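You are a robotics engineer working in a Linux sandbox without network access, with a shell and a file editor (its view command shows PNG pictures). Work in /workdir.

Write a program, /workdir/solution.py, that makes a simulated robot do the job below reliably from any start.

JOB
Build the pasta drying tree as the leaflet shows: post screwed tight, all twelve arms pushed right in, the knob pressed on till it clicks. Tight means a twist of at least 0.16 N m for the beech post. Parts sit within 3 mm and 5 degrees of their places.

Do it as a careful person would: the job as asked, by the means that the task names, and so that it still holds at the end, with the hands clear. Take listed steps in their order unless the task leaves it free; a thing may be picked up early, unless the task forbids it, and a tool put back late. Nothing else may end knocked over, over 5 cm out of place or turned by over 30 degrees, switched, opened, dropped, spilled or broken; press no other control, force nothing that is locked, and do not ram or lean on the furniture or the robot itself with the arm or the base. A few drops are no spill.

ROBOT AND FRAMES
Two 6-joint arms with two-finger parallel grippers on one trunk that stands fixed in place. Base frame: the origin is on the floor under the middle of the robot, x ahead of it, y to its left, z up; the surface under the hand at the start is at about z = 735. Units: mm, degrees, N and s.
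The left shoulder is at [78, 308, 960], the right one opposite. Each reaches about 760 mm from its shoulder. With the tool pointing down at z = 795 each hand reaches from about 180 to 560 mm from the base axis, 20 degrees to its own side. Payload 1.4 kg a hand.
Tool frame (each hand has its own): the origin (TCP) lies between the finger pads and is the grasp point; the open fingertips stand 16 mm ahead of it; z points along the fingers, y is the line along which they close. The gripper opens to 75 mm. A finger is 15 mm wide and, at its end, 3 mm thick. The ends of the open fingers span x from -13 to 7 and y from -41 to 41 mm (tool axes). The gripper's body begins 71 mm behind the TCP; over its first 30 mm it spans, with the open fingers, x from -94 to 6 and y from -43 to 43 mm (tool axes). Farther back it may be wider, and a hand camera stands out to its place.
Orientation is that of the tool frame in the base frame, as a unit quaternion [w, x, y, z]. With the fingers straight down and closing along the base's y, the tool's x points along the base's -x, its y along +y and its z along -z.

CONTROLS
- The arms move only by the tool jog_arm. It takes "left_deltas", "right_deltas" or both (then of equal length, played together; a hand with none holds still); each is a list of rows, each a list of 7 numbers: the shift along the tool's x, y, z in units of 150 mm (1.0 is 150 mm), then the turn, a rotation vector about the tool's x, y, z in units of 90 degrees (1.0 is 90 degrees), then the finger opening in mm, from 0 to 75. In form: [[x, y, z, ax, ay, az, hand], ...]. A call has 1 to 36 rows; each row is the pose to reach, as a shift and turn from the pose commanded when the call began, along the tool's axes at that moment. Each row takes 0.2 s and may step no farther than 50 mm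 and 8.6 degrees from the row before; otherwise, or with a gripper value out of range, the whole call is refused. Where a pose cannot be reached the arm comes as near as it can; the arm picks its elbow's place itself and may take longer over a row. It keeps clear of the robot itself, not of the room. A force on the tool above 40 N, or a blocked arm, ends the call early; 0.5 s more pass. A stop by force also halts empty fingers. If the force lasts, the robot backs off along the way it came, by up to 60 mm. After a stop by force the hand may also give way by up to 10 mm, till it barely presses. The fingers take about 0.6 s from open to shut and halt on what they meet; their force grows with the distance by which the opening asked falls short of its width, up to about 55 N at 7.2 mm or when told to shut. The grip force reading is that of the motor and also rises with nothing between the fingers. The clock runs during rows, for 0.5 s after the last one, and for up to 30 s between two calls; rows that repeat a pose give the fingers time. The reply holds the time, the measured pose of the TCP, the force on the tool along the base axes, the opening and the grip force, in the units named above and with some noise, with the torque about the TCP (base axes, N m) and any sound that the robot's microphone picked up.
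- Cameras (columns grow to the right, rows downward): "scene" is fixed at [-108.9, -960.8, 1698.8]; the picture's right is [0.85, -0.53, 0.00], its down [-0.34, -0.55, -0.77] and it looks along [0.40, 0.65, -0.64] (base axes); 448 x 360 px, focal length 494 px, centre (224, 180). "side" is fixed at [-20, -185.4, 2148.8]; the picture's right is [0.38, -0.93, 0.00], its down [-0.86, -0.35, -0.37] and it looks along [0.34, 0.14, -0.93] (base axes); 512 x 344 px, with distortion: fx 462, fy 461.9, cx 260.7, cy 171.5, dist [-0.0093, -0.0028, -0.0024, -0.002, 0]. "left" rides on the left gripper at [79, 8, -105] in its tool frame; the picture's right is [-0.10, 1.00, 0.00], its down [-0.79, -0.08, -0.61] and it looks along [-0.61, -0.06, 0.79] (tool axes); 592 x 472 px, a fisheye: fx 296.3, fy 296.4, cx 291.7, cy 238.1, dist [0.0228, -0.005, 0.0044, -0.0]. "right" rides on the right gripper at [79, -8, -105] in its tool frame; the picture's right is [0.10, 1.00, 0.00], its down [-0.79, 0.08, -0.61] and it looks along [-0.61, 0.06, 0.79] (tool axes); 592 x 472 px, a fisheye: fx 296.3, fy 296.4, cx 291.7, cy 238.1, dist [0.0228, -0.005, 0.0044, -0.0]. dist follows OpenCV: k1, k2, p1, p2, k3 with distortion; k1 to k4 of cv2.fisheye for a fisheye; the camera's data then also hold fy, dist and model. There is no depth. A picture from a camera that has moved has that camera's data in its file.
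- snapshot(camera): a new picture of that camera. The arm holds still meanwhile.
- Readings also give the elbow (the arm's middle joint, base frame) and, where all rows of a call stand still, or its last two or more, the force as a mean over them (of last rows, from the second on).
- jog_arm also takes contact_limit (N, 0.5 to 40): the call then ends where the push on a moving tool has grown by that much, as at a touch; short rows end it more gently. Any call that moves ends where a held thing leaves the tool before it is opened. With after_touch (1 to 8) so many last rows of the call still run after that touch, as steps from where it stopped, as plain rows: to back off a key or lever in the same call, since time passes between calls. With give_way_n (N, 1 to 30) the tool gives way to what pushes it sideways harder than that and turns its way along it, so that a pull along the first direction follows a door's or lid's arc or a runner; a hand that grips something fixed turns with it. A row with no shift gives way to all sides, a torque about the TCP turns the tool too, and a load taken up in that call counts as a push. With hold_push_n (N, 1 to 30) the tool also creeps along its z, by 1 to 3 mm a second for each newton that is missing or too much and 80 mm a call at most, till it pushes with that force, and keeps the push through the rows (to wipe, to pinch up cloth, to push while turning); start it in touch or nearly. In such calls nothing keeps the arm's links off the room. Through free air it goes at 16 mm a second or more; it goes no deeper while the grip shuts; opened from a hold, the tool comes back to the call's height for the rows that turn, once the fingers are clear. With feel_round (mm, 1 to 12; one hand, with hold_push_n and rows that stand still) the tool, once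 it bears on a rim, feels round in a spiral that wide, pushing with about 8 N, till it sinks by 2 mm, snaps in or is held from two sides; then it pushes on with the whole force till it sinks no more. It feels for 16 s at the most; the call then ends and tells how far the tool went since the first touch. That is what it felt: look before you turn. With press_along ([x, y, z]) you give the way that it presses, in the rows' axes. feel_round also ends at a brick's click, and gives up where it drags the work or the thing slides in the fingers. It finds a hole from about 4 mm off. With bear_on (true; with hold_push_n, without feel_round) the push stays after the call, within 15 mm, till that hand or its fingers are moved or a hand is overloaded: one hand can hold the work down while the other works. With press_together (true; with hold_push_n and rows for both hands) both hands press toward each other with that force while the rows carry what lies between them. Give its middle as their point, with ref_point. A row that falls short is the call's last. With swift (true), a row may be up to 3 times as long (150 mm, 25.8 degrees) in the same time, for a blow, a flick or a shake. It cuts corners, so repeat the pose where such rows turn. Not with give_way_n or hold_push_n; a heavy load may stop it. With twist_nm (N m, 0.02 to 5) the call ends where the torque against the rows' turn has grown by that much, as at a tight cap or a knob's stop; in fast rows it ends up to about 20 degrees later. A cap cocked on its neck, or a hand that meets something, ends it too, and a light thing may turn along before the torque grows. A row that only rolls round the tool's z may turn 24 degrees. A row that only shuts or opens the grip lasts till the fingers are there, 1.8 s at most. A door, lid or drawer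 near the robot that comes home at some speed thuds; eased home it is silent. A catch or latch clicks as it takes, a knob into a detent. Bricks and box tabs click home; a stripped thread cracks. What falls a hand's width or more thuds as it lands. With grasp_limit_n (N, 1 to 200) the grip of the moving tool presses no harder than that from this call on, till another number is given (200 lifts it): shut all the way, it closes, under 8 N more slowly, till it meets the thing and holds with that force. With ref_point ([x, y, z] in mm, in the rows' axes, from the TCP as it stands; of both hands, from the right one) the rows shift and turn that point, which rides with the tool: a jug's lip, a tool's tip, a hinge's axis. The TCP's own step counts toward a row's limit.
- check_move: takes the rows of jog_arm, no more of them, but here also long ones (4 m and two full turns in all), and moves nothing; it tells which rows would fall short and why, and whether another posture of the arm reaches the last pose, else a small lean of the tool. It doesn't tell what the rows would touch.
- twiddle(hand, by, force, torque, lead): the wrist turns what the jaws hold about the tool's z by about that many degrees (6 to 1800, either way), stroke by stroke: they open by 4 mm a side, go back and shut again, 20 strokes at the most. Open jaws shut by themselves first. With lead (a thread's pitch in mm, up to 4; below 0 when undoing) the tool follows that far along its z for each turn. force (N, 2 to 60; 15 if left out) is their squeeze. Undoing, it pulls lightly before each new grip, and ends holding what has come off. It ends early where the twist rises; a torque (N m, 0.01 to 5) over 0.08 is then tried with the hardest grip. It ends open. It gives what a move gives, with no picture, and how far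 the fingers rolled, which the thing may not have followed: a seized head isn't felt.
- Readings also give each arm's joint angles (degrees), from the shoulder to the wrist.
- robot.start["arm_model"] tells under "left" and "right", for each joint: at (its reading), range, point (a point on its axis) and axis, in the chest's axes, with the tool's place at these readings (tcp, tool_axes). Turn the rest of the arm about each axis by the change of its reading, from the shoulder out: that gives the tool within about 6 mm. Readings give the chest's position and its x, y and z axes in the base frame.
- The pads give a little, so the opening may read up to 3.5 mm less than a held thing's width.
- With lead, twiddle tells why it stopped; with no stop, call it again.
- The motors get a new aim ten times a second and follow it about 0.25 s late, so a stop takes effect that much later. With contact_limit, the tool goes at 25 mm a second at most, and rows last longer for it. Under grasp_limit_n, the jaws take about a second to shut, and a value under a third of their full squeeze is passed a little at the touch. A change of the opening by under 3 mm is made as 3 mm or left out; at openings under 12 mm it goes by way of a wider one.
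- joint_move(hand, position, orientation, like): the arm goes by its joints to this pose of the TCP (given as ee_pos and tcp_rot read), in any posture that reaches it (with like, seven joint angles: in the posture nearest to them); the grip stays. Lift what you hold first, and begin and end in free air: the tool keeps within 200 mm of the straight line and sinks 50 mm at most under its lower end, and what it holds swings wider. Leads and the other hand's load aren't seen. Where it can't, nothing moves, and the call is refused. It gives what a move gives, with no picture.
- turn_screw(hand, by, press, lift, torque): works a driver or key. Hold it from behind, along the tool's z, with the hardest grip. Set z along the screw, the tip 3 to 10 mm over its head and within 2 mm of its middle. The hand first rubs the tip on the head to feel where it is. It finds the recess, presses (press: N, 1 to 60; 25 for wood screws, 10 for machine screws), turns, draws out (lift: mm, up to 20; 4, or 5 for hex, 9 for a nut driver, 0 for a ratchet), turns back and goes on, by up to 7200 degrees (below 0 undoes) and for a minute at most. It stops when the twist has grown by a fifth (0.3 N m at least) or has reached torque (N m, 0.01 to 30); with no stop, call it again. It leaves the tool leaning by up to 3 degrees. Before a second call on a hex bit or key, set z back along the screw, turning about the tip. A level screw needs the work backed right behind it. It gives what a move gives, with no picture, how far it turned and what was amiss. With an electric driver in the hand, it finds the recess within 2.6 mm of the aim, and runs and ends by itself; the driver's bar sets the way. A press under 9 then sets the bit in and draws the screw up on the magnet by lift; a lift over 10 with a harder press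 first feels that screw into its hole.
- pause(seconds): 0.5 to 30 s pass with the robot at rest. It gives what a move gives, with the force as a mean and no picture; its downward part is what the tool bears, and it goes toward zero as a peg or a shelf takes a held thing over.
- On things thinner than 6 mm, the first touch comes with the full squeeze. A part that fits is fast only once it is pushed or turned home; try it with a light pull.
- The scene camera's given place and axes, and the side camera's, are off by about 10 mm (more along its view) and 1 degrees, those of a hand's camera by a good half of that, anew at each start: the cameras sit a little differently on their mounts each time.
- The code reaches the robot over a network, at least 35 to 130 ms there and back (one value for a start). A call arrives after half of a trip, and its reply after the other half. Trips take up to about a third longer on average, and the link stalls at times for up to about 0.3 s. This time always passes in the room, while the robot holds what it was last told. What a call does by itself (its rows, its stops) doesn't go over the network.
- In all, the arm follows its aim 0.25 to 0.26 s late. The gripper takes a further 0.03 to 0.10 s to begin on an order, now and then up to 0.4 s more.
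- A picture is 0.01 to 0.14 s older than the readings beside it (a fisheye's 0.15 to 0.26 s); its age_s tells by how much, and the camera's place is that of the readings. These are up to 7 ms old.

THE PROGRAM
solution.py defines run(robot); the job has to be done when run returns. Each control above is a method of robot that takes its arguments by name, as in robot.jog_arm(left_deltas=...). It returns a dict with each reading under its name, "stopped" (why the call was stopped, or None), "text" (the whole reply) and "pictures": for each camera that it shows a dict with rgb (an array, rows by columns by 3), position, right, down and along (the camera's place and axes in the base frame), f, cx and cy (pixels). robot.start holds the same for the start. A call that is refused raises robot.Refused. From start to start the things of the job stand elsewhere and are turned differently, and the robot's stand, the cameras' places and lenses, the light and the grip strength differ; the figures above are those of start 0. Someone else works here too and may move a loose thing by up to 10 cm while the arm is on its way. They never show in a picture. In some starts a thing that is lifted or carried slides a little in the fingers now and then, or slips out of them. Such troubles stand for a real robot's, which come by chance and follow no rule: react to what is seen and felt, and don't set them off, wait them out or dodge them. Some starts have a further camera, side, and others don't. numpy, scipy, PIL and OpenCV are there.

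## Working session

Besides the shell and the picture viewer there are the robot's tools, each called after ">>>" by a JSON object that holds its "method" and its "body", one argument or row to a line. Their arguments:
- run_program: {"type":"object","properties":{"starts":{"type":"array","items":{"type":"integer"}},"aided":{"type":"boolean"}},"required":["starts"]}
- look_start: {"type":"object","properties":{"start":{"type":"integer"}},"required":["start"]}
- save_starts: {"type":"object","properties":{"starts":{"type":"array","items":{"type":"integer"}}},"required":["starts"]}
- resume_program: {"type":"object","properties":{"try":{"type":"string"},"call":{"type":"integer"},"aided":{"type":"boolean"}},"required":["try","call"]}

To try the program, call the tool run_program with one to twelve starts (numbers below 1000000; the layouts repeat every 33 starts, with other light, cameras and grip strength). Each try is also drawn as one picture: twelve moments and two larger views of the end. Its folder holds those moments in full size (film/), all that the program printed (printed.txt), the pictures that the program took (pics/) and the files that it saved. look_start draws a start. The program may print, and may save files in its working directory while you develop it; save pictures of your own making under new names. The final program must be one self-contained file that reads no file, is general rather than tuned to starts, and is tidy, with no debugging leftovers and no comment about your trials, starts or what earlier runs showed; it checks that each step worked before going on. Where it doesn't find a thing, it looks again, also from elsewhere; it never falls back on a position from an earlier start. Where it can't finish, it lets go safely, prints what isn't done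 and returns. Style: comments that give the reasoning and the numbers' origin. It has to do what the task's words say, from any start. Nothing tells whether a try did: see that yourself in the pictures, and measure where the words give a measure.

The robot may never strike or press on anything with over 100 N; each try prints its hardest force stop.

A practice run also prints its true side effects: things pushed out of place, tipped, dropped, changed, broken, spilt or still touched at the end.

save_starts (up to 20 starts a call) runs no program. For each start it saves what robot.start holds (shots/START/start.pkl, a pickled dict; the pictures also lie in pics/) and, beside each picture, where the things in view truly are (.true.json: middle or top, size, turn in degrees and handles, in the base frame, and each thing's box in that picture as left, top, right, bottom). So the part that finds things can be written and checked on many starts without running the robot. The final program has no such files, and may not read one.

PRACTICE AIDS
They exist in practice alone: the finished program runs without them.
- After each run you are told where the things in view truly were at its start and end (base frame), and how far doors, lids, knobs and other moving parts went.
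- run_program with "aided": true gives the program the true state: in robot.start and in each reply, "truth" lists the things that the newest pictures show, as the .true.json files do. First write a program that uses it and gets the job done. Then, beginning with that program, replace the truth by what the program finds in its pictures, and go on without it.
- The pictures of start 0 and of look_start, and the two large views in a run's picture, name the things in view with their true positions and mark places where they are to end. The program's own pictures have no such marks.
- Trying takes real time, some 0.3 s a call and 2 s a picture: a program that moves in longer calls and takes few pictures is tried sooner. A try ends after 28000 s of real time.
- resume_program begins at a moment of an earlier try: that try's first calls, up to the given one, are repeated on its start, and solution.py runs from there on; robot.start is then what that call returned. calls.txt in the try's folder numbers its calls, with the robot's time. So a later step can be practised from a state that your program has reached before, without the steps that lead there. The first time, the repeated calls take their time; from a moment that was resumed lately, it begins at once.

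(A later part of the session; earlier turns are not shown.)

```bash
cd /workdir && ls && wc -l src/*.py && cat src/p1_base.py
```

```text
build.py
cal0.py
cal1.py
cal2.py
cal2_1.pkl
cal2_22.pkl
cal2_28.pkl
cal2_29.pkl
cal2_3.pkl
cal2_9.pkl
cal3.py
cal4.py
cal5.py
cal_0.pkl
cal_23.pkl
cal_26.pkl
cal_33.pkl
cal_66.pkl
cal_7.pkl
devwrap.py
e1.py
e2.py
e3.py
e4.py
fakebot.py
fit0.py
geo.py
h1.py
h2.py
harness.py
hh.sh
kin.py
lag.py
lay.py
lib0.py
mont.py
pics
plot.py
rect.py
replay.py
runs
shots
solution.py
src
src_v1
start0
stiff.py
stiff2.py
summ.py
sv.py
t_col.py
t_dim.py
t_fing.py
t_fing2.py
t_fing3.py
t_kin.py
t_knob.py
t_survey.py
t_track.py
v
vis0.py
   23 src/dev_head.py
   36 src/dev_tail.py
  203 src/p1_base.py
  630 src/p2_vision.py
  278 src/p3_motion.py
  118 src/p4_job.py
  338 src/p5_post.py
 1626 total
"""Builds the pasta drying tree: post onto the foot, twelve arms level by level, then the knob.

The arms' readings are off by several degrees, so everything is measured with the hand cameras.
One Kalman filter holds the errors of both arms and the poses of the parts; each picture updates
it through the outlines of the parts' known shapes. Moves are planned in true space and turned
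into the readings that get there. Units: mm, degrees, N.
"""
from collections import namedtuple

import cv2
import numpy as np
from scipy.spatial.transform import Rotation

# Sizes of the kit, as the hand cameras measure them.
TABLE = 735.0                                   # height of the table top (task text)
FOOT_R, FOOT_H, STUD_H = 75.0, 20.0, 15.0
POST_R, POST_H, SPIGOT_R, SPIGOT_H = 22.0, 240.0, 5.0, 10.0
HOLE_Z = 100.0 + 24.0 * np.arange(6)            # six levels of two opposite holes ...
HOLE_TURN = 30.0                                # ... each turned this much from the one below
HOLE_DEPTH = 18.0
THREAD_PITCH = 3.0
DOWEL_R, DOWEL_L = 6.0, 150.0
RACK_PITCH, RACK_H = 38.0, 22.0                 # the arms lie half sunk in their racks
BALL_R, BALL_Z, COLLAR_R, COLLAR_H = 16.0, 29.0, 15.0, 12.0
BEVEL = 1.5                                     # all rims are chamfered

X, Y, Z = np.eye(3)
RAD = np.pi / 180


class Mishap(Exception):
    """A step did not work; the message says how."""


# ---------------------------------------------------------------- geometry

def norm(v):
    return np.linalg.norm(v, axis=-1)


def unit(v):
    v = np.asarray(v, float)
    return v / (norm(v)[..., None] + 1e-12)


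def dot(a, b):
    return (a * b).sum(-1)


def wrap(angle, period=360.0):
    return (angle + period / 2) % period - period / 2


def ramp(value, zero, one):
    return np.clip((value - zero) / (one - zero), 0, 1)


def heading(angle):
    """Level unit vector(s) at this azimuth."""
    a = np.asarray(angle) * RAD
    return np.stack([np.cos(a), np.sin(a), 0 * a], -1)


def azimuth(v):
    return np.arctan2(v[..., 1], v[..., 0]) / RAD


def between(a, b):
    return np.arccos(np.clip(dot(unit(a), unit(b)), -1, 1)) / RAD


def spin(axis, angle):
    """Rotation matrices about coordinate axis 0, 1 or 2."""
    a = np.asarray(angle, float) * RAD
    i, j = (axis + 1) % 3, (axis + 2) % 3
    R = np.zeros(a.shape + (3, 3))
    R[..., axis, axis] = 1
    R[..., i, i] = R[..., j, j] = np.cos(a)
    R[..., j, i], R[..., i, j] = np.sin(a), -np.sin(a)
    return R


def rot(vector):
    return cv2.Rodrigues(np.asarray(vector, float) * RAD)[0]


def rotvec(R):
    return Rotation.from_matrix(R).as_rotvec() / RAD


def frame(R=np.eye(3), p=(0, 0, 0)):
    R, p = np.asarray(R, float), np.asarray(p, float)
    T = np.zeros(np.broadcast_shapes(R.shape[:-2], p.shape[:-1]) + (4, 4))
    T[..., :3, :3], T[..., :3, 3], T[..., 3, 3] = R, p, 1
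    return T


def along(z, p=(0, 0, 0), x=Z):
    """Frame at p with this z axis, its x axis as near to x as can be."""
    z = unit(z)
    y = np.cross(z, x)
    y = unit(y if norm(y) > 1e-3 else np.cross(z, np.roll(x, 1)))
    return frame(np.column_stack([np.cross(y, z), y, z]), p)


def place(T):
    return T[..., :3, 3]


def inv(T):
    return np.linalg.inv(T)


def carry(T, points):
    return np.asarray(points) @ np.swapaxes(T[..., :3, :3], -1, -2) + (
        place(T) if T.ndim == 2 else place(T)[..., None, :])


def shifted(T, by):
    return frame(T[..., :3, :3], place(T) + by)


def nudged(T, twist):
    """T shifted by twist[:3] and turned about its own origin by twist[3:]."""
    return frame(rot(twist[3:6]) @ T[:3, :3], place(T) + twist[:3])


def swung(T, centre, vector):
    """T turned about a point."""
    return frame(rot(vector), centre) @ shifted(T, -np.asarray(centre))


def gap(A, B):
    """The twist that nudges A to B."""
    return np.r_[place(B) - place(A), rotvec(B[:3, :3] @ A[:3, :3].T)]


def to_segment(points, a, b):
    t = np.clip((points - a) @ (b - a) / (dot(b - a, b - a) + 1e-9), 0, 1)
    return norm(points - a - t[..., None] * (b - a))


# ---------------------------------------------------------------- arm model

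# Link sizes and joint ranges from robot.start["arm_model"]; the two arms are mirror images.
SHOULDER = np.array([60.0, 300.0, 960.0])       # on the first (upright) axis, level with the second
SHOULDER_OUT, UPPER_ARM, WRIST_LINK = 20.0, 264.0, 74.0
FOREARM = np.array([245.0, 0.0, 60.0])
WRIST = np.array([-44.0, 0.0, -166.3])          # where the last two axes cross, in the tool frame
LOWEST = np.array([-148.0, -88, 2, -88, 2, -118])
HIGHEST = np.array([173.0, 118, 175, 88, 178, 118])
TOOL_DOWN = np.diag([-1.0, 1, -1])


def chain(side, q):
    """Tool pose, a point on each joint axis and the axes; side is +1 (left) or -1 (right)."""
    q = np.asarray(q, float)
    yaw = spin(2, -side * q[..., 0])
    upper, fore, link = (yaw @ spin(1, a) for a in
                         (q[..., 1], q[..., 1] + q[..., 2] - 90, q[..., 1:4].sum(-1) - 180))
    hand = link @ spin(0, side * (q[..., 4] - 90))
    R = hand @ spin(2, side * q[..., 5]) @ TOOL_DOWN
    base = SHOULDER * [1, side, 1] + 0 * yaw[..., 0]
    shoulder = base + SHOULDER_OUT * yaw[..., 0]
    elbow = shoulder + UPPER_ARM * upper[..., 2]
    knuckle = elbow + fore @ FOREARM
    wrist = knuckle - WRIST_LINK * link[..., 2]
    points = np.stack([base, shoulder, elbow, knuckle, wrist, wrist], -2)
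    axes = np.stack([-side * yaw[..., 2]] + 3 * [yaw[..., 1]]
                    + [side * link[..., 0], side * hand[..., 2]], -2)
    return frame(R, wrist - R @ WRIST), points, axes


def joints_for(side, T):
    """Inverse of chain. Out of reach, the elbow angle comes out far beyond its range."""
    wrist = place(T) + T[..., :3, :3] @ WRIST - SHOULDER * [1, side, 1]
    yaw = azimuth(wrist)
    M = spin(2, -yaw) @ T[..., :3, :3] @ TOOL_DOWN
    pitch = np.arctan2(M[..., 0, 2], M[..., 2, 2])
    out = norm(wrist[..., :2]) - SHOULDER_OUT + WRIST_LINK * np.sin(pitch)
    up = wrist[..., 2] + WRIST_LINK * np.cos(pitch)
    fore = norm(FOREARM)
    cosine = (out ** 2 + up ** 2 - UPPER_ARM ** 2 - fore ** 2) / (2 * UPPER_ARM * fore)
    bend = np.arccos(np.clip(cosine, -1, 1))
    lean = np.arctan2(out, up) - np.arctan2(fore * np.sin(bend), UPPER_ARM + fore * np.cos(bend))
    j2, j3 = lean / RAD, (bend + np.arctan2(FOREARM[2], FOREARM[0])) / RAD
    return np.stack([-side * yaw, j2, np.where(cosine > 1, -90, j3), wrap(pitch / RAD + 180 - j2 - j3),
                     90 - side * np.arcsin(np.clip(M[..., 1, 2], -1, 1)) / RAD,
                     side * np.arctan2(M[..., 1, 0], M[..., 1, 1]) / RAD], -1)


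def leeway(q):
    """Degrees left to the nearest joint stop. The elbow is straight at 14, so it counts from 20."""
    return np.minimum(np.minimum(q - LOWEST, HIGHEST - q).min(-1), q[..., 2] - 20)


def weight_torques(tool, points, axes, load=0.0):
    """Gravity's torque (N m) at the joints, from rough link masses and a load in kg."""
    masses = [(1.3, points[1:3].mean(0), 2), (1.0, points[2:4].mean(0), 3),
              (0.45, 0.3 * points[3] + 0.7 * points[4], 4), (0.4, points[5], 5),
              (0.7, carry(tool, [-35, 0, -85]), 6), (load, place(tool), 5)]
    return sum(dot(axes, np.cross(at - points, -9.81e-3 * kg * Z)) * (np.arange(6) < carried_by)
               for kg, at, carried_by in masses)
```

```bash
cd /workdir && cat src/p2_vision.py
```

```text
# ---------------------------------------------------------------- shapes

Solid = namedtuple("Solid", "colour a b r")     # a cylinder from a to b, or a ball where a == b


def upright(colour, low, high, r):
    return Solid(colour, low * Z, high * Z, r)


def hole_frame(level, half):
    """In the post's frame: origin on the post's axis, z out of the hole, x up the post."""
    return along(heading(HOLE_TURN * level + 180 * half), HOLE_Z[level] * Z)


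FOOT = [upright("marble", 0, FOOT_H, FOOT_R)]
POST = [upright("wood", 0, POST_H, POST_R), upright("wood", POST_H, POST_H + SPIGOT_H, SPIGOT_R)]
DOWEL = [upright("wood", 0, DOWEL_L, DOWEL_R)]
KNOB = [upright("red", 0, COLLAR_H, COLLAR_R), upright("red", BALL_Z, BALL_Z, BALL_R)]
RACK = [Solid("wood", np.array([-DOWEL_L / 2, y, 0]), np.array([DOWEL_L / 2, y, 0]), DOWEL_R)
        for y in RACK_PITCH * (np.arange(6) - 2.5)]
RACK_RAILS = [Solid(None, np.array([x, -112, -7]), np.array([x, 112, -7]), 7) for x in (-50, 50)]
STUD = [upright(None, FOOT_H, FOOT_H + STUD_H, 4)]
HOLES = [(level, half) for level in range(6) for half in (0, 1)]

# Outline of the open +y finger in the tool frame, as the hand camera sees it: inner edge, outer edge.
FINGER_EDGES = (
    np.array([[4.0, 37.4, 16.2], [-5.3, 37.5, 16.4], [-10.6, 37.6, 10.8], [-18.5, 37.6, 1.7],
              [-36.5, 38.8, -18.6], [-55.3, 40.1, -39.4]]),
    np.array([[6.0, 40.6, 13.7], [6.0, 41.8, 6.6], [6.0, 43.2, -1.6], [6.3, 44.8, -11.1],
              [6.5, 47.2, -17.6], [6.8, 52.9, -32.0], [7.0, 58.0, -44.9]]))
FINGER_TIP = np.array([6.1, 38.8, 15.9])

# Points of an outline: where they are, the way the outline runs, the way off the thing, its colour.
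Outline = namedtuple("Outline", "points tangents normals colours")
COLOURS = ("wood", "marble", "red", "dark")


def stretch(colour, points, tangents, normals, keep=slice(None)):
    full = [np.broadcast_to(v, points.shape)[keep] for v in (points, tangents, normals)]
    return Outline(*full, np.full(len(full[0]), COLOURS.index(colour)))


def solid_outline(solid, eye):
    """The outline of a solid seen from eye, with a point about every 4 pixels."""
    colour, a, b, r = solid
    step = to_segment(eye, a, b) / 75
    turn = np.linspace(0, 360, int(np.clip(2 * np.pi * r / step, 14, 90)), endpoint=False)
    length, sight = norm(b - a), eye - a
    if length == 0:
        ring = heading(turn) @ along(sight)[:3, :3].T
        k = r / norm(sight)
        normals = k * unit(sight) + np.sqrt(1 - k * k) * ring
        return [stretch(colour, a + r * normals, np.cross(ring, sight), normals)]
    axis, found = (b - a) / length, []
    ring = heading(turn) @ along(axis)[:3, :3].T
    for end, outward in ((a, -axis), (b, axis)):
        sight = unit(eye - end - r * ring)
        face, side = sight @ outward, dot(sight, ring)
        on_outline = (face * side < 0) & (abs(side) > 0.25 * np.sqrt(1 - face ** 2))
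        rim = end + r * ring - BEVEL * np.where((abs(side) > abs(face))[:, None], ring, outward)
        found.append(stretch(colour, rim, np.cross(axis, ring), ring + outward, on_outline))
    across = eye - a - axis * dot(eye - a, axis)
    k = r / norm(across)
    if k < 0.9:
        run = np.linspace(3, length - 3, int(np.clip(length / step, 2, 30)))[:, None] * axis
        for side in (1, -1):
            normal = k * unit(across) + side * np.sqrt(1 - k * k) * np.cross(axis, unit(across))
            found.append(stretch(colour, a + run + r * normal, axis, normal))
    return found


def hole_outline(hole, eye):
    """The mouth of a hole in the post's round side, where it faces the eye."""
    up, side, out = hole_frame(*hole)[:3, :3].T
    c, s = heading(np.arange(0, 360, 22.5))[:, :2].T[..., None]
    facing = DOWEL_R * s * side + np.sqrt(POST_R ** 2 - (DOWEL_R * s) ** 2) * out
    points = HOLE_Z[hole[0]] * Z + DOWEL_R * c * up + facing
    return stretch("wood", points, c * side - s * up, -c * up - s * side,
                   dot(unit(facing), unit(eye - points)) > 0.4)


def finger_outline():
    found = []
    for mirror in ([1, 1, 1], [1, -1, 1]):
        for edge, way in zip(FINGER_EDGES, (-Y, Y)):
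            run = np.diff(edge * mirror, axis=0)
            found += [stretch("dark", edge[:-1] * mirror + t * run, run, way * mirror)
                      for t in (0.17, 0.5, 0.83)]
        found.append(stretch("dark", np.tile(FINGER_TIP * mirror, (3, 1)), Y, X + Z))
    return found


def hidden(eye, points, solids, grow):
    """Which points lie behind or inside one of the solids, grown by so many mm."""
    if not solids:
        return np.zeros(len(points), bool)
    a, b, r = (np.array([s[i] for s in solids]) for i in (1, 2, 3))
    axis, length, start, ray = unit(b - a), norm(b - a), eye - a, points - eye
    start_along, ray_along = dot(start, axis), ray @ axis.T + 1e-9
    A = dot(ray, ray)[:, None] - ray_along ** 2 + 1e-9
    B = ray @ start.T - ray_along * start_along
    root = B * B - A * (dot(start, start) - start_along ** 2 - (r + grow) ** 2)
    half = np.sqrt(np.maximum(root, 0))
    ends = np.where(length > 0, grow, 1.0)
    t0, t1 = (-ends - start_along) / ray_along, (length + ends - start_along) / ray_along
    enter = np.maximum(np.maximum((-B - half) / A, np.minimum(t0, t1)), 0)
    leave = np.minimum(np.minimum((-B + half) / A, np.maximum(t0, t1)), 1)
    return (leave > enter).any(1)


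class Thing:
    """A rigid part. Its pose is in the base frame, or in the tool frame of the arm that holds it."""

    def __init__(self, name, solids, slot=None, frame_=(), width=0.0, weight=0.0):
        self.name, self.solids, self.slot = name, list(solids), slot
        self.width, self.weight = width, weight     # mm where it is gripped, and kg
        self.frame = list(frame_)               # solids to keep clear of, which pictures are not fitted to
        self.pose, self.holder, self.holes = None, None, []
        self.freedom = np.ones(6)               # how it moves when it is disturbed

    def world(self):
        return self.holder.tool() @ self.pose if self.holder else self.pose

    def solids_at(self, pose, frames=False):
        return [Solid(s.colour, carry(pose, s.a), carry(pose, s.b), s.r)
                for s in self.solids + self.frame * frames]

    def outline(self, pose, eye, others=()):
        """The visible outline in the base frame; without solids the thing is the open fingers."""
        local = carry(inv(pose), eye)
        found = [part for s in self.solids for part in solid_outline(s, local)]
        found += [hole_outline(hole, local) for hole in self.holes]
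        points, tangents, normals, colours = map(np.concatenate, zip(*(found or finger_outline())))
        keep = ~hidden(local, points, self.solids, -BEVEL)
        points = carry(pose, points)
        keep &= ~hidden(eye, points, others, 0.5)
        R = pose[:3, :3].T
        return Outline(points[keep], unit(tangents[keep]) @ R, unit(normals[keep]) @ R, colours[keep])


# ---------------------------------------------------------------- pictures

def sample(image, uv):
    uv = np.asarray(uv, np.float32)
    if uv.size == 0:
        return np.zeros(uv.shape[:-1] + image.shape[2:], np.float32)
    values = cv2.remap(image, uv.reshape(len(uv), -1, 2), None, cv2.INTER_LINEAR)
    return values.reshape(uv.shape[:-1] + image.shape[2:])


class View:
    """One picture of a hand camera, with maps of how much each pixel looks like each material."""

    def __init__(self, arm, picture):
        self.arm, self.rgb = arm, np.asarray(picture["rgb"], np.float32)
        self.focal = np.array([picture["f"], picture["fy"]])
        self.centre, self.dist = np.array([picture["cx"], picture["cy"]]), picture["dist"]
        axes = np.column_stack([picture[k] for k in ("right", "down", "along")])
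        self.q = arm.heed(frame(axes, picture["position"]) @ inv(arm.mount))
        self.classify()

    def classify(self):
        """Colours are taken relative to the table's green, which cancels cast and exposure."""
        r, g, b = cv2.split(np.log(cv2.GaussianBlur(self.rgb, (0, 0), 0.6) + 4))
        red, blue = r - g, b - g
        if self.arm.green is None:
            table = ((red + blue < -0.28) & (red < -0.04) & (blue < 0)) & (g > 3.5)
            self.arm.green = np.median([red[table], blue[table], g[table]], axis=1)
        red, blue = red - self.arm.green[0], blue - self.arm.green[1]
        self.table = (ramp(abs(red + 0.02), 0.15, 0.11) * ramp(abs(blue), 0.13, 0.09)).astype(np.float32)
        sure = (abs(red) < 0.05) & (abs(blue) < 0.04)
        light = g - (np.median(g[sure]) if sure.mean() > 0.03 else self.arm.green[2])
        # Against the green, (red, blue) is (0.23, 0.13) for anything grey, (0.45, -0.15) for beech,
        # beyond (0.55, -0.2) and darker for the racks, and (1.3, 0) for the knob.
        grey = ramp(red - blue, 0.36, 0.26) * ramp(red + blue, 0.14, 0.24)
        wood = (ramp(red - blue, 0.3, 0.42) * ramp(red, 0.16, 0.26) * ramp(red, 0.85, 0.72)
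                * ramp(light - 2.5 * (red - 0.5), -0.35, -0.1))
        self.maps = np.dstack([wood, grey * ramp(light, -0.7, -0.4), ramp(red + 0.5 * blue, 0.62, 0.8),
                               ramp(light, -0.1, -0.5)]).astype(np.float32)
        self.soft = cv2.GaussianBlur(self.maps, (0, 0), 2)
        self.light = light.astype(np.float32)
        # Left out: the black grippers, and the picture's border and dark corners.
        rows, columns = np.indices(g.shape)
        blind = (grey > 0.3) & (light < -0.3) | (light < -1.6)
        blind = cv2.morphologyEx(blind.astype(np.uint8), cv2.MORPH_OPEN, np.ones((5, 5)))
        blind |= np.hypot(columns - self.centre[0], rows - self.centre[1]) > 1.08 * self.focal[0]
        self.clear = 1 - cv2.dilate(blind, np.ones((5, 5)), borderValue=1).astype(np.float32)

    def camera(self):
        return self.arm.camera(self.q)

    def project(self, camera, points):
        """Pixels of points in the base frame, by OpenCV's fisheye model."""
        local = (points - place(camera)) @ camera[:3, :3]
        off = norm(local[..., :2]) + 1e-9
        t = np.minimum(np.arctan2(off, local[..., 2]), 1.5)
        bent = t * np.polyval(list(self.dist[::-1]) + [1], t * t)
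        return self.centre + self.focal * local[..., :2] * (bent / off)[..., None]

    def trace(self, camera, outline):
        """An outline's pixels, and its normals in the picture."""
        uv = self.project(camera, outline.points)
        run = unit(self.project(camera, outline.points + 0.1 * outline.tangents) - uv)
        normals = run[:, ::-1] * [1, -1]
        off = self.project(camera, outline.points + 0.1 * outline.normals) - uv
        return uv, normals * np.sign(dot(off, normals))[:, None]

    def share(self, maps, uv, colours):
        """How much each pixel is of its point's colour; uv has one row for each point."""
        return sample(maps, uv)[np.arange(len(uv)), ..., colours]

    def edges(self, uv, normals, colours, reach):
        """How far along each normal the colour ends, to a fraction of a pixel, and whether it does."""
        steps = np.arange(-reach - 3, reach + 3.1, 0.5)
        line = uv[:, None] + steps[:, None] * normals[:, None]
        profile = cv2.GaussianBlur(sample(self.rgb, line), (7, 1), 1.2)
        slope = norm(profile[:, 2:] - profile[:, :-2])
        inside, light = self.share(self.maps, line, colours), sample(self.light, line)
        before, peak, after = slope[:, 3:-5], slope[:, 4:-4], slope[:, 5:-3]
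        # Beech also ends at a step to something darker, the fingers at one to something lighter.
        drop = (light[:, :-10] - light[:, 10:]) * np.array([1, 0, 0, -1])[colours][:, None]
        ends = (inside[:, :-10] > 0.4) & ((inside[:, 10:] < 0.4) | (drop > 0.35))
        score = peak * (ends & (peak >= before) & (peak >= after) & (peak > 5))
        best = (score * np.exp(-0.5 * (steps[5:-5] / reach) ** 2)).argmax(1)
        a, b, c, found = (v[np.arange(len(uv)), best] for v in (before, peak, after, score))
        return steps[5:-5][best] + 0.25 * (a - c) / np.minimum(a - 2 * b + c, -1e-6), found > 0

    def likeness(self, thing, pose):
        """Summed over the outline: the thing's colour just inside, less that just outside."""
        camera = self.camera()
        outline = thing.outline(pose, place(camera))
        uv, normals = self.trace(camera, outline)
        inner, outer = (self.share(self.soft, uv + k * normals, outline.colours) for k in (-2.5, 2.5))
        return (sample(self.clear, uv) * (inner - outer - 0.2)).sum()


# ---------------------------------------------------------------- estimation

# An arm's errors. Means and spreads are those found by fitting this model to pictures of the racks.
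OFFSET, WANDER, SAG, BASE, MOUNT, BIAS = (slice(a, b) for a, b in
                                          ((0, 6), (6, 12), (12, 17), (17, 23), (23, 29), (29, 30)))
ERRORS = 30
WANDER_SPREAD = np.array([0.1, 0.08, 0.1, 0.15, 0.2, 0.2])
WANDER_RANGE = 40.0                             # joint travel over which the wander is forgotten
ERROR_MEAN = np.r_[0, 0.3, 0.1, np.zeros(9), 0.03, 0.03, 0.5, 0.9, -0.6, 0, 0, 0, 0, -1, np.zeros(8)]
ERROR_SPREAD = np.r_[0.7, 0.7, 0.6, 2.6, 1.8, 3.0,          # joint offsets
                     WANDER_SPREAD,                         # what changes from posture to posture
                     0.03, 0.04, 0.2, 0.3, 0.5,             # sag of joints 2 to 6 per N m
                     20, 20, 20, 0.15, 0.3, 0.1,            # the shoulder's shift and tilt
                     3.5, 3.5, 7.0, 0.35, 0.35, 0.35,       # the camera's on its mount
                     0.3]                                   # pixels by which blur moves an edge
TRUE_AT = np.array([430.0, 300, 820])           # pointing down here, a hand's place reads true to 1 mm
GEAR_PLAY = np.array([0.09, 0.02, 0.0, 0.01, 0.03, 0.04])
PICTURE_SPREAD = np.array([0.15, 0.15, 0.15, 0.05, 0.05, 0.05, 0.12])   # anew with each picture
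SURPRISE = 30.0                                 # squared deviations beyond which a fit is doubted
EDGE_SPREAD, EDGE_COUNT = 0.35, 40              # pixels; neighbours err alike, so few count in full


def lever(axes, points, centre):
    """Twists at centre (one a column) for a degree about each axis through its point."""
    return np.vstack([np.cross(axes, centre - points).T * RAD, axes.T])


def mover(pose, centre):
    """Twists at centre for shifts along, and turns about, the axes of a pose."""
    axes = pose[:3, :3]
    return np.hstack([np.vstack([axes, np.zeros((3, 3))]), lever(axes.T, place(pose), centre)])


class Arm:
    """One arm: what it reads, what it was told, and where it truly is."""

    def __init__(self, name, slot):
        self.name, self.slot, self.side = name, slot, 1 if name == "left" else -1
        # The camera's nominal place on the tool, from the task text.
        mirror = np.array([1, self.side, 1])
        self.mount = along([-0.609, -0.0596, 0.791] * mirror, [79.1, 7.8, -104.5] * mirror,
< truncated lines 280-328 >
...  return S


class Tracker:
    """The Kalman filter over the arms' errors and the things' poses."""

    def __init__(self):
        self.arms = [Arm("left", 0), Arm("right", ERRORS)]
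        self.things = []
        self.P = np.diag(np.tile(ERROR_SPREAD, 2) ** 2)
        self.random = np.random.default_rng(0)
        for arm in self.arms:
            at = TRUE_AT * [1, arm.side, 1]
            q, S = joints_for(arm.side, frame(TOOL_DOWN, at)), np.zeros((3, 2 * ERRORS))
            S[:, arm.slot:arm.slot + ERRORS] = arm.influence(q, at)[:3]
            S[:, arm.slot:arm.slot + ERRORS][:, WANDER] = 0
            gain = self.P @ S.T @ np.linalg.inv(S @ self.P @ S.T + np.eye(3))
            self.P -= gain @ S @ self.P
            self.correct(gain @ (at - place(arm.tool(q))))

    def add(self, name, solids, frame_=(), **sizes):
        thing = Thing(name, solids, len(self.P), frame_, **sizes)
        self.things.append(thing)
        self.P = np.pad(self.P, (0, 6))
        return thing

    def put(self, thing, pose, spread, holder=None):
        """Gives a thing a new pose; spread is that of its shifts and turns in the base frame."""
        rows = slice(thing.slot, thing.slot + 6)
        self.P[rows] = self.P[:, rows] = 0
        thing.pose, thing.holder = (inv(holder.tool()) @ pose if holder else pose), holder
        thing.freedom = np.asarray(spread) / max(spread)
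        self.loosen(thing, spread)

    def loosen(self, thing, spread, axes=np.eye(3)):
        """Allows for the thing having moved by about so much, along and about these axes."""
        if thing.holder:
            axes = thing.holder.tool()[:3, :3].T @ axes
        M = np.kron(np.eye(2), axes) * spread
        self.P[thing.slot:thing.slot + 6, thing.slot:thing.slot + 6] += M @ M.T

    def tie(self, thing, view):
        """A thing found in one picture shares that picture's errors in place and azimuth."""
        rows = slice(thing.slot, thing.slot + 6)
        S = self.influence(view, thing, place(thing.pose))[:6] * np.array([[1, 1, 0, 0, 0, 1]]).T
        S[:, rows] = 0
        F = np.eye(len(self.P))
        F[rows] -= S
        self.P = F @ self.P @ F.T

    def solids(self, without=(), frames=False):
        return [s for t in self.things if t.pose is not None and t not in without
                for s in t.solids_at(t.world(), frames)]

    def drift(self, arm, q):
        """What a picture told about the wander fades as the joints move on."""
        kept = 0.97 * arm.memory(q)
        rows = arm.slot + np.arange(ERRORS)[WANDER]
        arm.error[WANDER] *= kept
        self.P[rows] *= kept
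        self.P[:, rows] *= kept
        self.P[rows, rows] += (1 - kept ** 2) * WANDER_SPREAD ** 2
        arm.seen_at = q

    def influence(self, view, thing, centre):
        """How the states move a thing against the camera (six rows) and its edges (the seventh)."""
        arm, S = view.arm, np.zeros((7, len(self.P)))
        own = S[:, arm.slot:arm.slot + ERRORS]
        own[:6] -= arm.influence(view.q, centre)
        own[:6, MOUNT] -= mover(view.camera(), centre)
        own[6, BIAS] = thing.slot is not None
        axes = np.eye(3)
        if thing.holder:
            q = view.q if thing.holder is arm else thing.holder.q
            S[:6, thing.holder.slot:thing.holder.slot + ERRORS] += thing.holder.influence(q, centre)
            axes = thing.holder.tool(q)[:3, :3]
        if thing.slot is not None:
            S[:6, thing.slot:thing.slot + 6] = np.kron(np.eye(2), axes)
        return S

    @staticmethod
    def pixel_moves(view, camera, points, centre):
        """How each point's pixel moves with a twist at centre: points x 2 x 6."""
        uv = view.project(camera, points)
        by_shift = np.stack([view.project(camera, points + 0.1 * e) - uv for e in (X, Y, Z)], -1) / 0.1
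        return np.concatenate([by_shift, np.cross((points - centre)[:, None], by_shift) * RAD], -1)

    def search(self, view, camera, outline, centre, C):
        """Among twists drawn from the covariance C, the one that lays the outline best on its colour."""
        uv, normals = view.trace(camera, outline)
        J = self.pixel_moves(view, camera, outline.points, centre)
        root, best = np.linalg.cholesky(C), np.zeros(6)
        pixels = np.sqrt(np.median(((J @ root) ** 2).sum((1, 2))))
        scale = 1.4
        while scale * pixels > 1.5:
            draws = best + scale * self.random.normal(size=(500, 6)) * (np.arange(500) > 0)[:, None]
            moved = uv[:, None] + np.swapaxes(J @ root @ draws.T, 1, 2)
            inner, outer = (view.share(view.soft, moved + k * normals[:, None], outline.colours)
                            for k in (-3, 3))
            best = draws[((inner - outer).mean(0) - 0.004 * dot(draws, draws)).argmax()]
            scale *= 0.45
        return root @ best

    def see(self, view, thing, least=0.5, doubt=True):
        """Fits a thing's outline to a picture and learns from it if at least that share fits.

        Returns the share that fits, or None where too little of the thing is in view.
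        """
        arm, camera = view.arm, view.camera()
        pose = arm.tool(view.q) @ thing.pose if thing.holder is arm else thing.world()
        centre, eye = place(pose), place(camera)
        others = self.solids(without=[thing]) if thing.solids else []
        S = self.influence(view, thing, centre)
        C = S @ self.P @ S.T + np.diag(PICTURE_SPREAD ** 2 + np.r_[[norm(centre - eye) / 1000] * 3, 0, 0, 0, 0] ** 2)
        bias = arm.error[BIAS][0] if thing.solids else 0
        change = np.zeros(7)
        for reach in (None, 4, 3, 2, 2):
            outline = thing.outline(nudged(pose, change), eye, others)
            uv, normals = view.trace(camera, outline)
            shown = sample(view.clear, uv - (2 if thing.solids else -5) * normals) > 0.9
            if thing.solids:
                shown &= sample(view.clear, uv + normals) > 0.9
            if shown.sum() < 14:
                return None
            outline, uv, normals = Outline(*(v[shown] for v in outline)), uv[shown], normals[shown]
            if reach is None:
                change[:6] = self.search(view, camera, outline, centre, C[:6, :6])
                continue
            offsets, found = view.edges(uv, normals, outline.colours, reach)
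            moves = self.pixel_moves(view, camera, outline.points, centre + change[:3])
            J = np.c_[np.einsum("ni,nij->nj", normals, moves), np.ones(len(uv))]
            wanted = offsets - bias + J[:, :6] @ change[:6]
            for tolerance in (reach / 2, reach / 4, reach / 4):
                weights = found / (1 + ((wanted - J @ change) / tolerance) ** 2)
                weights *= min(1, EDGE_COUNT / (found.sum() + 1)) / EDGE_SPREAD ** 2
                H = J.T @ (J * weights[:, None])
                damp = np.linalg.inv(np.eye(7) + H @ C)
                pull = damp @ J.T @ (weights * wanted)
                change = C @ pull
        fits = found & (abs(wanted - J @ change) < 1)
        blended = (view.share(view.maps, uv + 2.5 * normals, outline.colours) > 0.4) & ~found
        blended &= view.share(view.maps, uv - 2.5 * normals, outline.colours) > 0.4
        share = fits.sum() / max(14, len(uv) - 0.7 * blended.sum())
        dbg_see(view, thing, uv, fits, share, change, pull @ change, wanted - J @ change)  #D
        if pull @ change > SURPRISE:
            # Rather than bend the arms' model to it, suppose that the thing has moved.
            if not (doubt and thing.solids and share > 0.6):
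                return 0.0
            self.loosen(thing, thing.freedom * (1 + norm(change[:3]) + norm(change[3:6])))
            return self.see(view, thing, least, doubt=False)
        if share >= least and fits.sum() >= 10:
            K = self.P @ S.T
            self.P -= K @ damp @ H @ K.T
            self.P = (self.P + self.P.T) / 2
            self.correct(K @ pull)
        return share

    def correct(self, change):
        for arm in self.arms:
            arm.error += change[arm.slot:arm.slot + ERRORS]
        for thing in self.things:
            if thing.pose is not None:
                thing.pose = nudged(thing.pose, change[thing.slot:thing.slot + 6])

    def see_fingers(self, view):
        """The open fingers show how the camera sits on its mount."""
        fingers = Thing("fingers", [])
        fingers.pose, fingers.holder = frame(), view.arm
        return self.see(view, fingers)


# ---------------------------------------------------------------- finding things

CELL = 3.0                                      # the maps from above cover what the arms can reach
GRID = np.stack(np.meshgrid(np.arange(120, 780, CELL), np.arange(-690, 690, CELL), [0.0],
                            indexing="ij"), -1)[:, :, 0]


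def from_above(views, height):
    """Maps of the colours, and of bare table, on the level plane at this height; and what was seen."""
    total, weight = 0, 1e-3
    for view in views:
        camera = view.camera()
        uv = view.project(camera, GRID + height * Z)
        slant = unit(place(camera) - GRID - height * Z)[..., 2]
        w = sample(view.clear, uv) * np.maximum(slant, 0) ** 2
        total = total + w[..., None] * np.dstack([sample(view.maps, uv), sample(view.table, uv)])
        weight = weight + w
    maps = (total / weight[..., None]).astype(np.float32)
    return dict(zip(COLOURS + ("table",), np.moveaxis(maps, -1, 0)), seen=np.float32(weight > 0.05))


def patch(radius):
    """Offsets of the cells of a square patch."""
    steps = CELL * np.arange(-round(radius / CELL), round(radius / CELL) + 1)
    return np.stack(np.meshgrid(steps, steps, [0.0], indexing="ij"), -1)[:, :, 0]


def mean_over(image, mask):
    return cv2.filter2D(np.float32(image), -1, np.float32(mask / mask.sum()),
                        borderType=cv2.BORDER_CONSTANT)


def ring(inner, outer):
    return (norm(patch(outer)) >= inner) & (norm(patch(outer)) <= outer)


def peak(score):
    at = np.unravel_index(score.argmax(), score.shape)
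    return score[at], GRID[at]


def find_bars(image, length, radius, offsets=(0,)):
    """Best match of parallel bars with nothing beside them: its score, middle and azimuth."""
    cells, best = patch(np.hypot(length / 2, max(offsets)) + 2 * radius + 8), (-1,)
    for angle in np.arange(-90, 90, 4):
        lengthwise, across, _ = np.moveaxis(cells @ spin(2, angle), -1, 0)
        off = abs(across[..., None] - np.array(offsets)).min(-1)
        bars = (abs(lengthwise) < length / 2) & (off < radius)
        beside = (abs(lengthwise) < length / 2 + 14) & (off < radius + 14) & ~bars
        kernel = np.float32(bars / bars.sum() - beside / beside.sum())
        score, at = peak(cv2.filter2D(image, -1, kernel, borderType=cv2.BORDER_CONSTANT))
        best = max(best, (score, at, angle), key=lambda found: found[0])
    return best


def covered(solids, margin):
    """The cells under these solids."""
    return np.any([np.zeros(GRID.shape[:2], bool)] + [
        to_segment(GRID, s.a * [1, 1, 0], s.b * [1, 1, 0]) < s.r + margin for s in solids], 0)


def guess_rack(views, side):
    """The rack on one side, from the single picture that shows it best; and that picture."""
    found = []
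    for view in views:
        wood = from_above([view], TABLE + RACK_H)["wood"] * (side * GRID[..., 1] > -30)
        found.append(find_bars(wood, DOWEL_L, DOWEL_R, [s.a[1] for s in RACK]) + (view,))
    score, at, angle, view = max(found, key=lambda f: f[0])
    dbg("rack", side, [round(f[0], 2) for f in found], at, angle)  #D
    return (frame(spin(2, angle), at + (TABLE + RACK_H) * Z) if score > 0.3 else None), view


def guess_foot(views):
    """A white disc with little white round it, which tells it from the leaflet and the floor."""
    maps = from_above(views, TABLE + FOOT_H)
    around = ring(FOOT_R + 12, FOOT_R + 30)
    score, at = peak(mean_over(maps["marble"], ring(0, FOOT_R)) - mean_over(maps["marble"], around)
                     + 0.3 * mean_over(maps["table"], around))
    dbg("foot", score, at)  #D
    return [frame(p=at + TABLE * Z)] if score > 0.55 else []


def guess_knob(views):
    """Red on bare table (the leaflet has red on white); it stands or lies any way round."""
    maps = from_above(views, TABLE + BALL_R)
    score, at = peak(mean_over(maps["red"], ring(0, BALL_R))
                     * ramp(mean_over(maps["table"], ring(28, 46)), 0.1, 0.4))
    dbg("knob", score, at)  #D
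    if score < 0.3:
        return []
    cells = maps["red"] * (norm(GRID - at) < 35)
    at = (GRID * cells[..., None]).sum((0, 1)) / cells.sum() + TABLE * Z
    sink = (BALL_R - COLLAR_R) / BALL_Z
    ways = [unit(heading(a) + sink * Z) for a in range(0, 360, 20)]
    return ([frame(p=at + step) for step in 2 * patch(3).reshape(-1, 3)]
            + [along(way, at + COLLAR_R * Z - 22 * way * [1, 1, 0]) for way in ways])


def guess_post(views, known):
    """A thick bar of beech that lies (at times propped up at one end), or stands on its holder."""
    guesses, free = [], ~covered(known, 4)
    score, at, angle = find_bars(from_above(views, TABLE + POST_R + 4)["wood"] * free, POST_H, POST_R)
    dbg("post lying", score, at, angle)  #D
    if score > 0.3:
        for rise in (0, -0.045, 0.045, -0.09, 0.09):
            way = unit(heading(angle) + rise * Z)
            guesses.append(along(way, at + (TABLE + POST_R + abs(rise) * POST_H / 2) * Z - way * POST_H / 2))
    slices = [from_above(views, TABLE + h) for h in (40, 100, 160, 220)]
    score, at = peak(np.mean([mean_over(s["wood"], ring(0, POST_R - 4)) for s in slices], 0) * free)
    dbg("post standing", score, at)  #D
    if score > 0.4:
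        guesses.append(frame(p=at + (TABLE + 12) * Z))
    return guesses


def turned_to_holes(views, pose, holes, may_flip):
    """The post's pose turned about its axis, or end for end, to put the holes on the dark spots."""
    flip = frame(spin(0, 180), POST_H * Z)
    poses = np.array([pose @ end @ frame(spin(2, angle), slide * Z) for end in (frame(), flip)[:1 + may_flip]
                      for slide in (0, -4, 4) for angle in range(0, 360, 4)])
    ways = np.array([hole_frame(*hole)[:3, 2] for hole in holes])
    mouths = POST_R * ways + HOLE_Z[[level for level, _ in holes]][:, None] * Z
    score = 0
    for view in views:
        camera = view.camera()
        below, middle, above = (view.project(camera, carry(poses, mouths + dz * Z)) for dz in (-11, 0, 11))
        facing = dot(ways @ np.swapaxes(poses[:, :3, :3], 1, 2), unit(place(camera) - carry(poses, mouths)))
        darker = np.minimum(sample(view.light, below), sample(view.light, above)) - sample(view.light, middle)
        wood = np.minimum(sample(view.maps, below), sample(view.maps, above))[..., 0]
        score = score + (ramp(facing, 0.3, 0.6) * wood * (np.clip(darker, 0, 0.6) - 0.1)).sum(1)
    dbg("holes", score.max(), score.reshape(-1, 270).max(1))  #D
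    return poses[score.argmax()], score.max()
```

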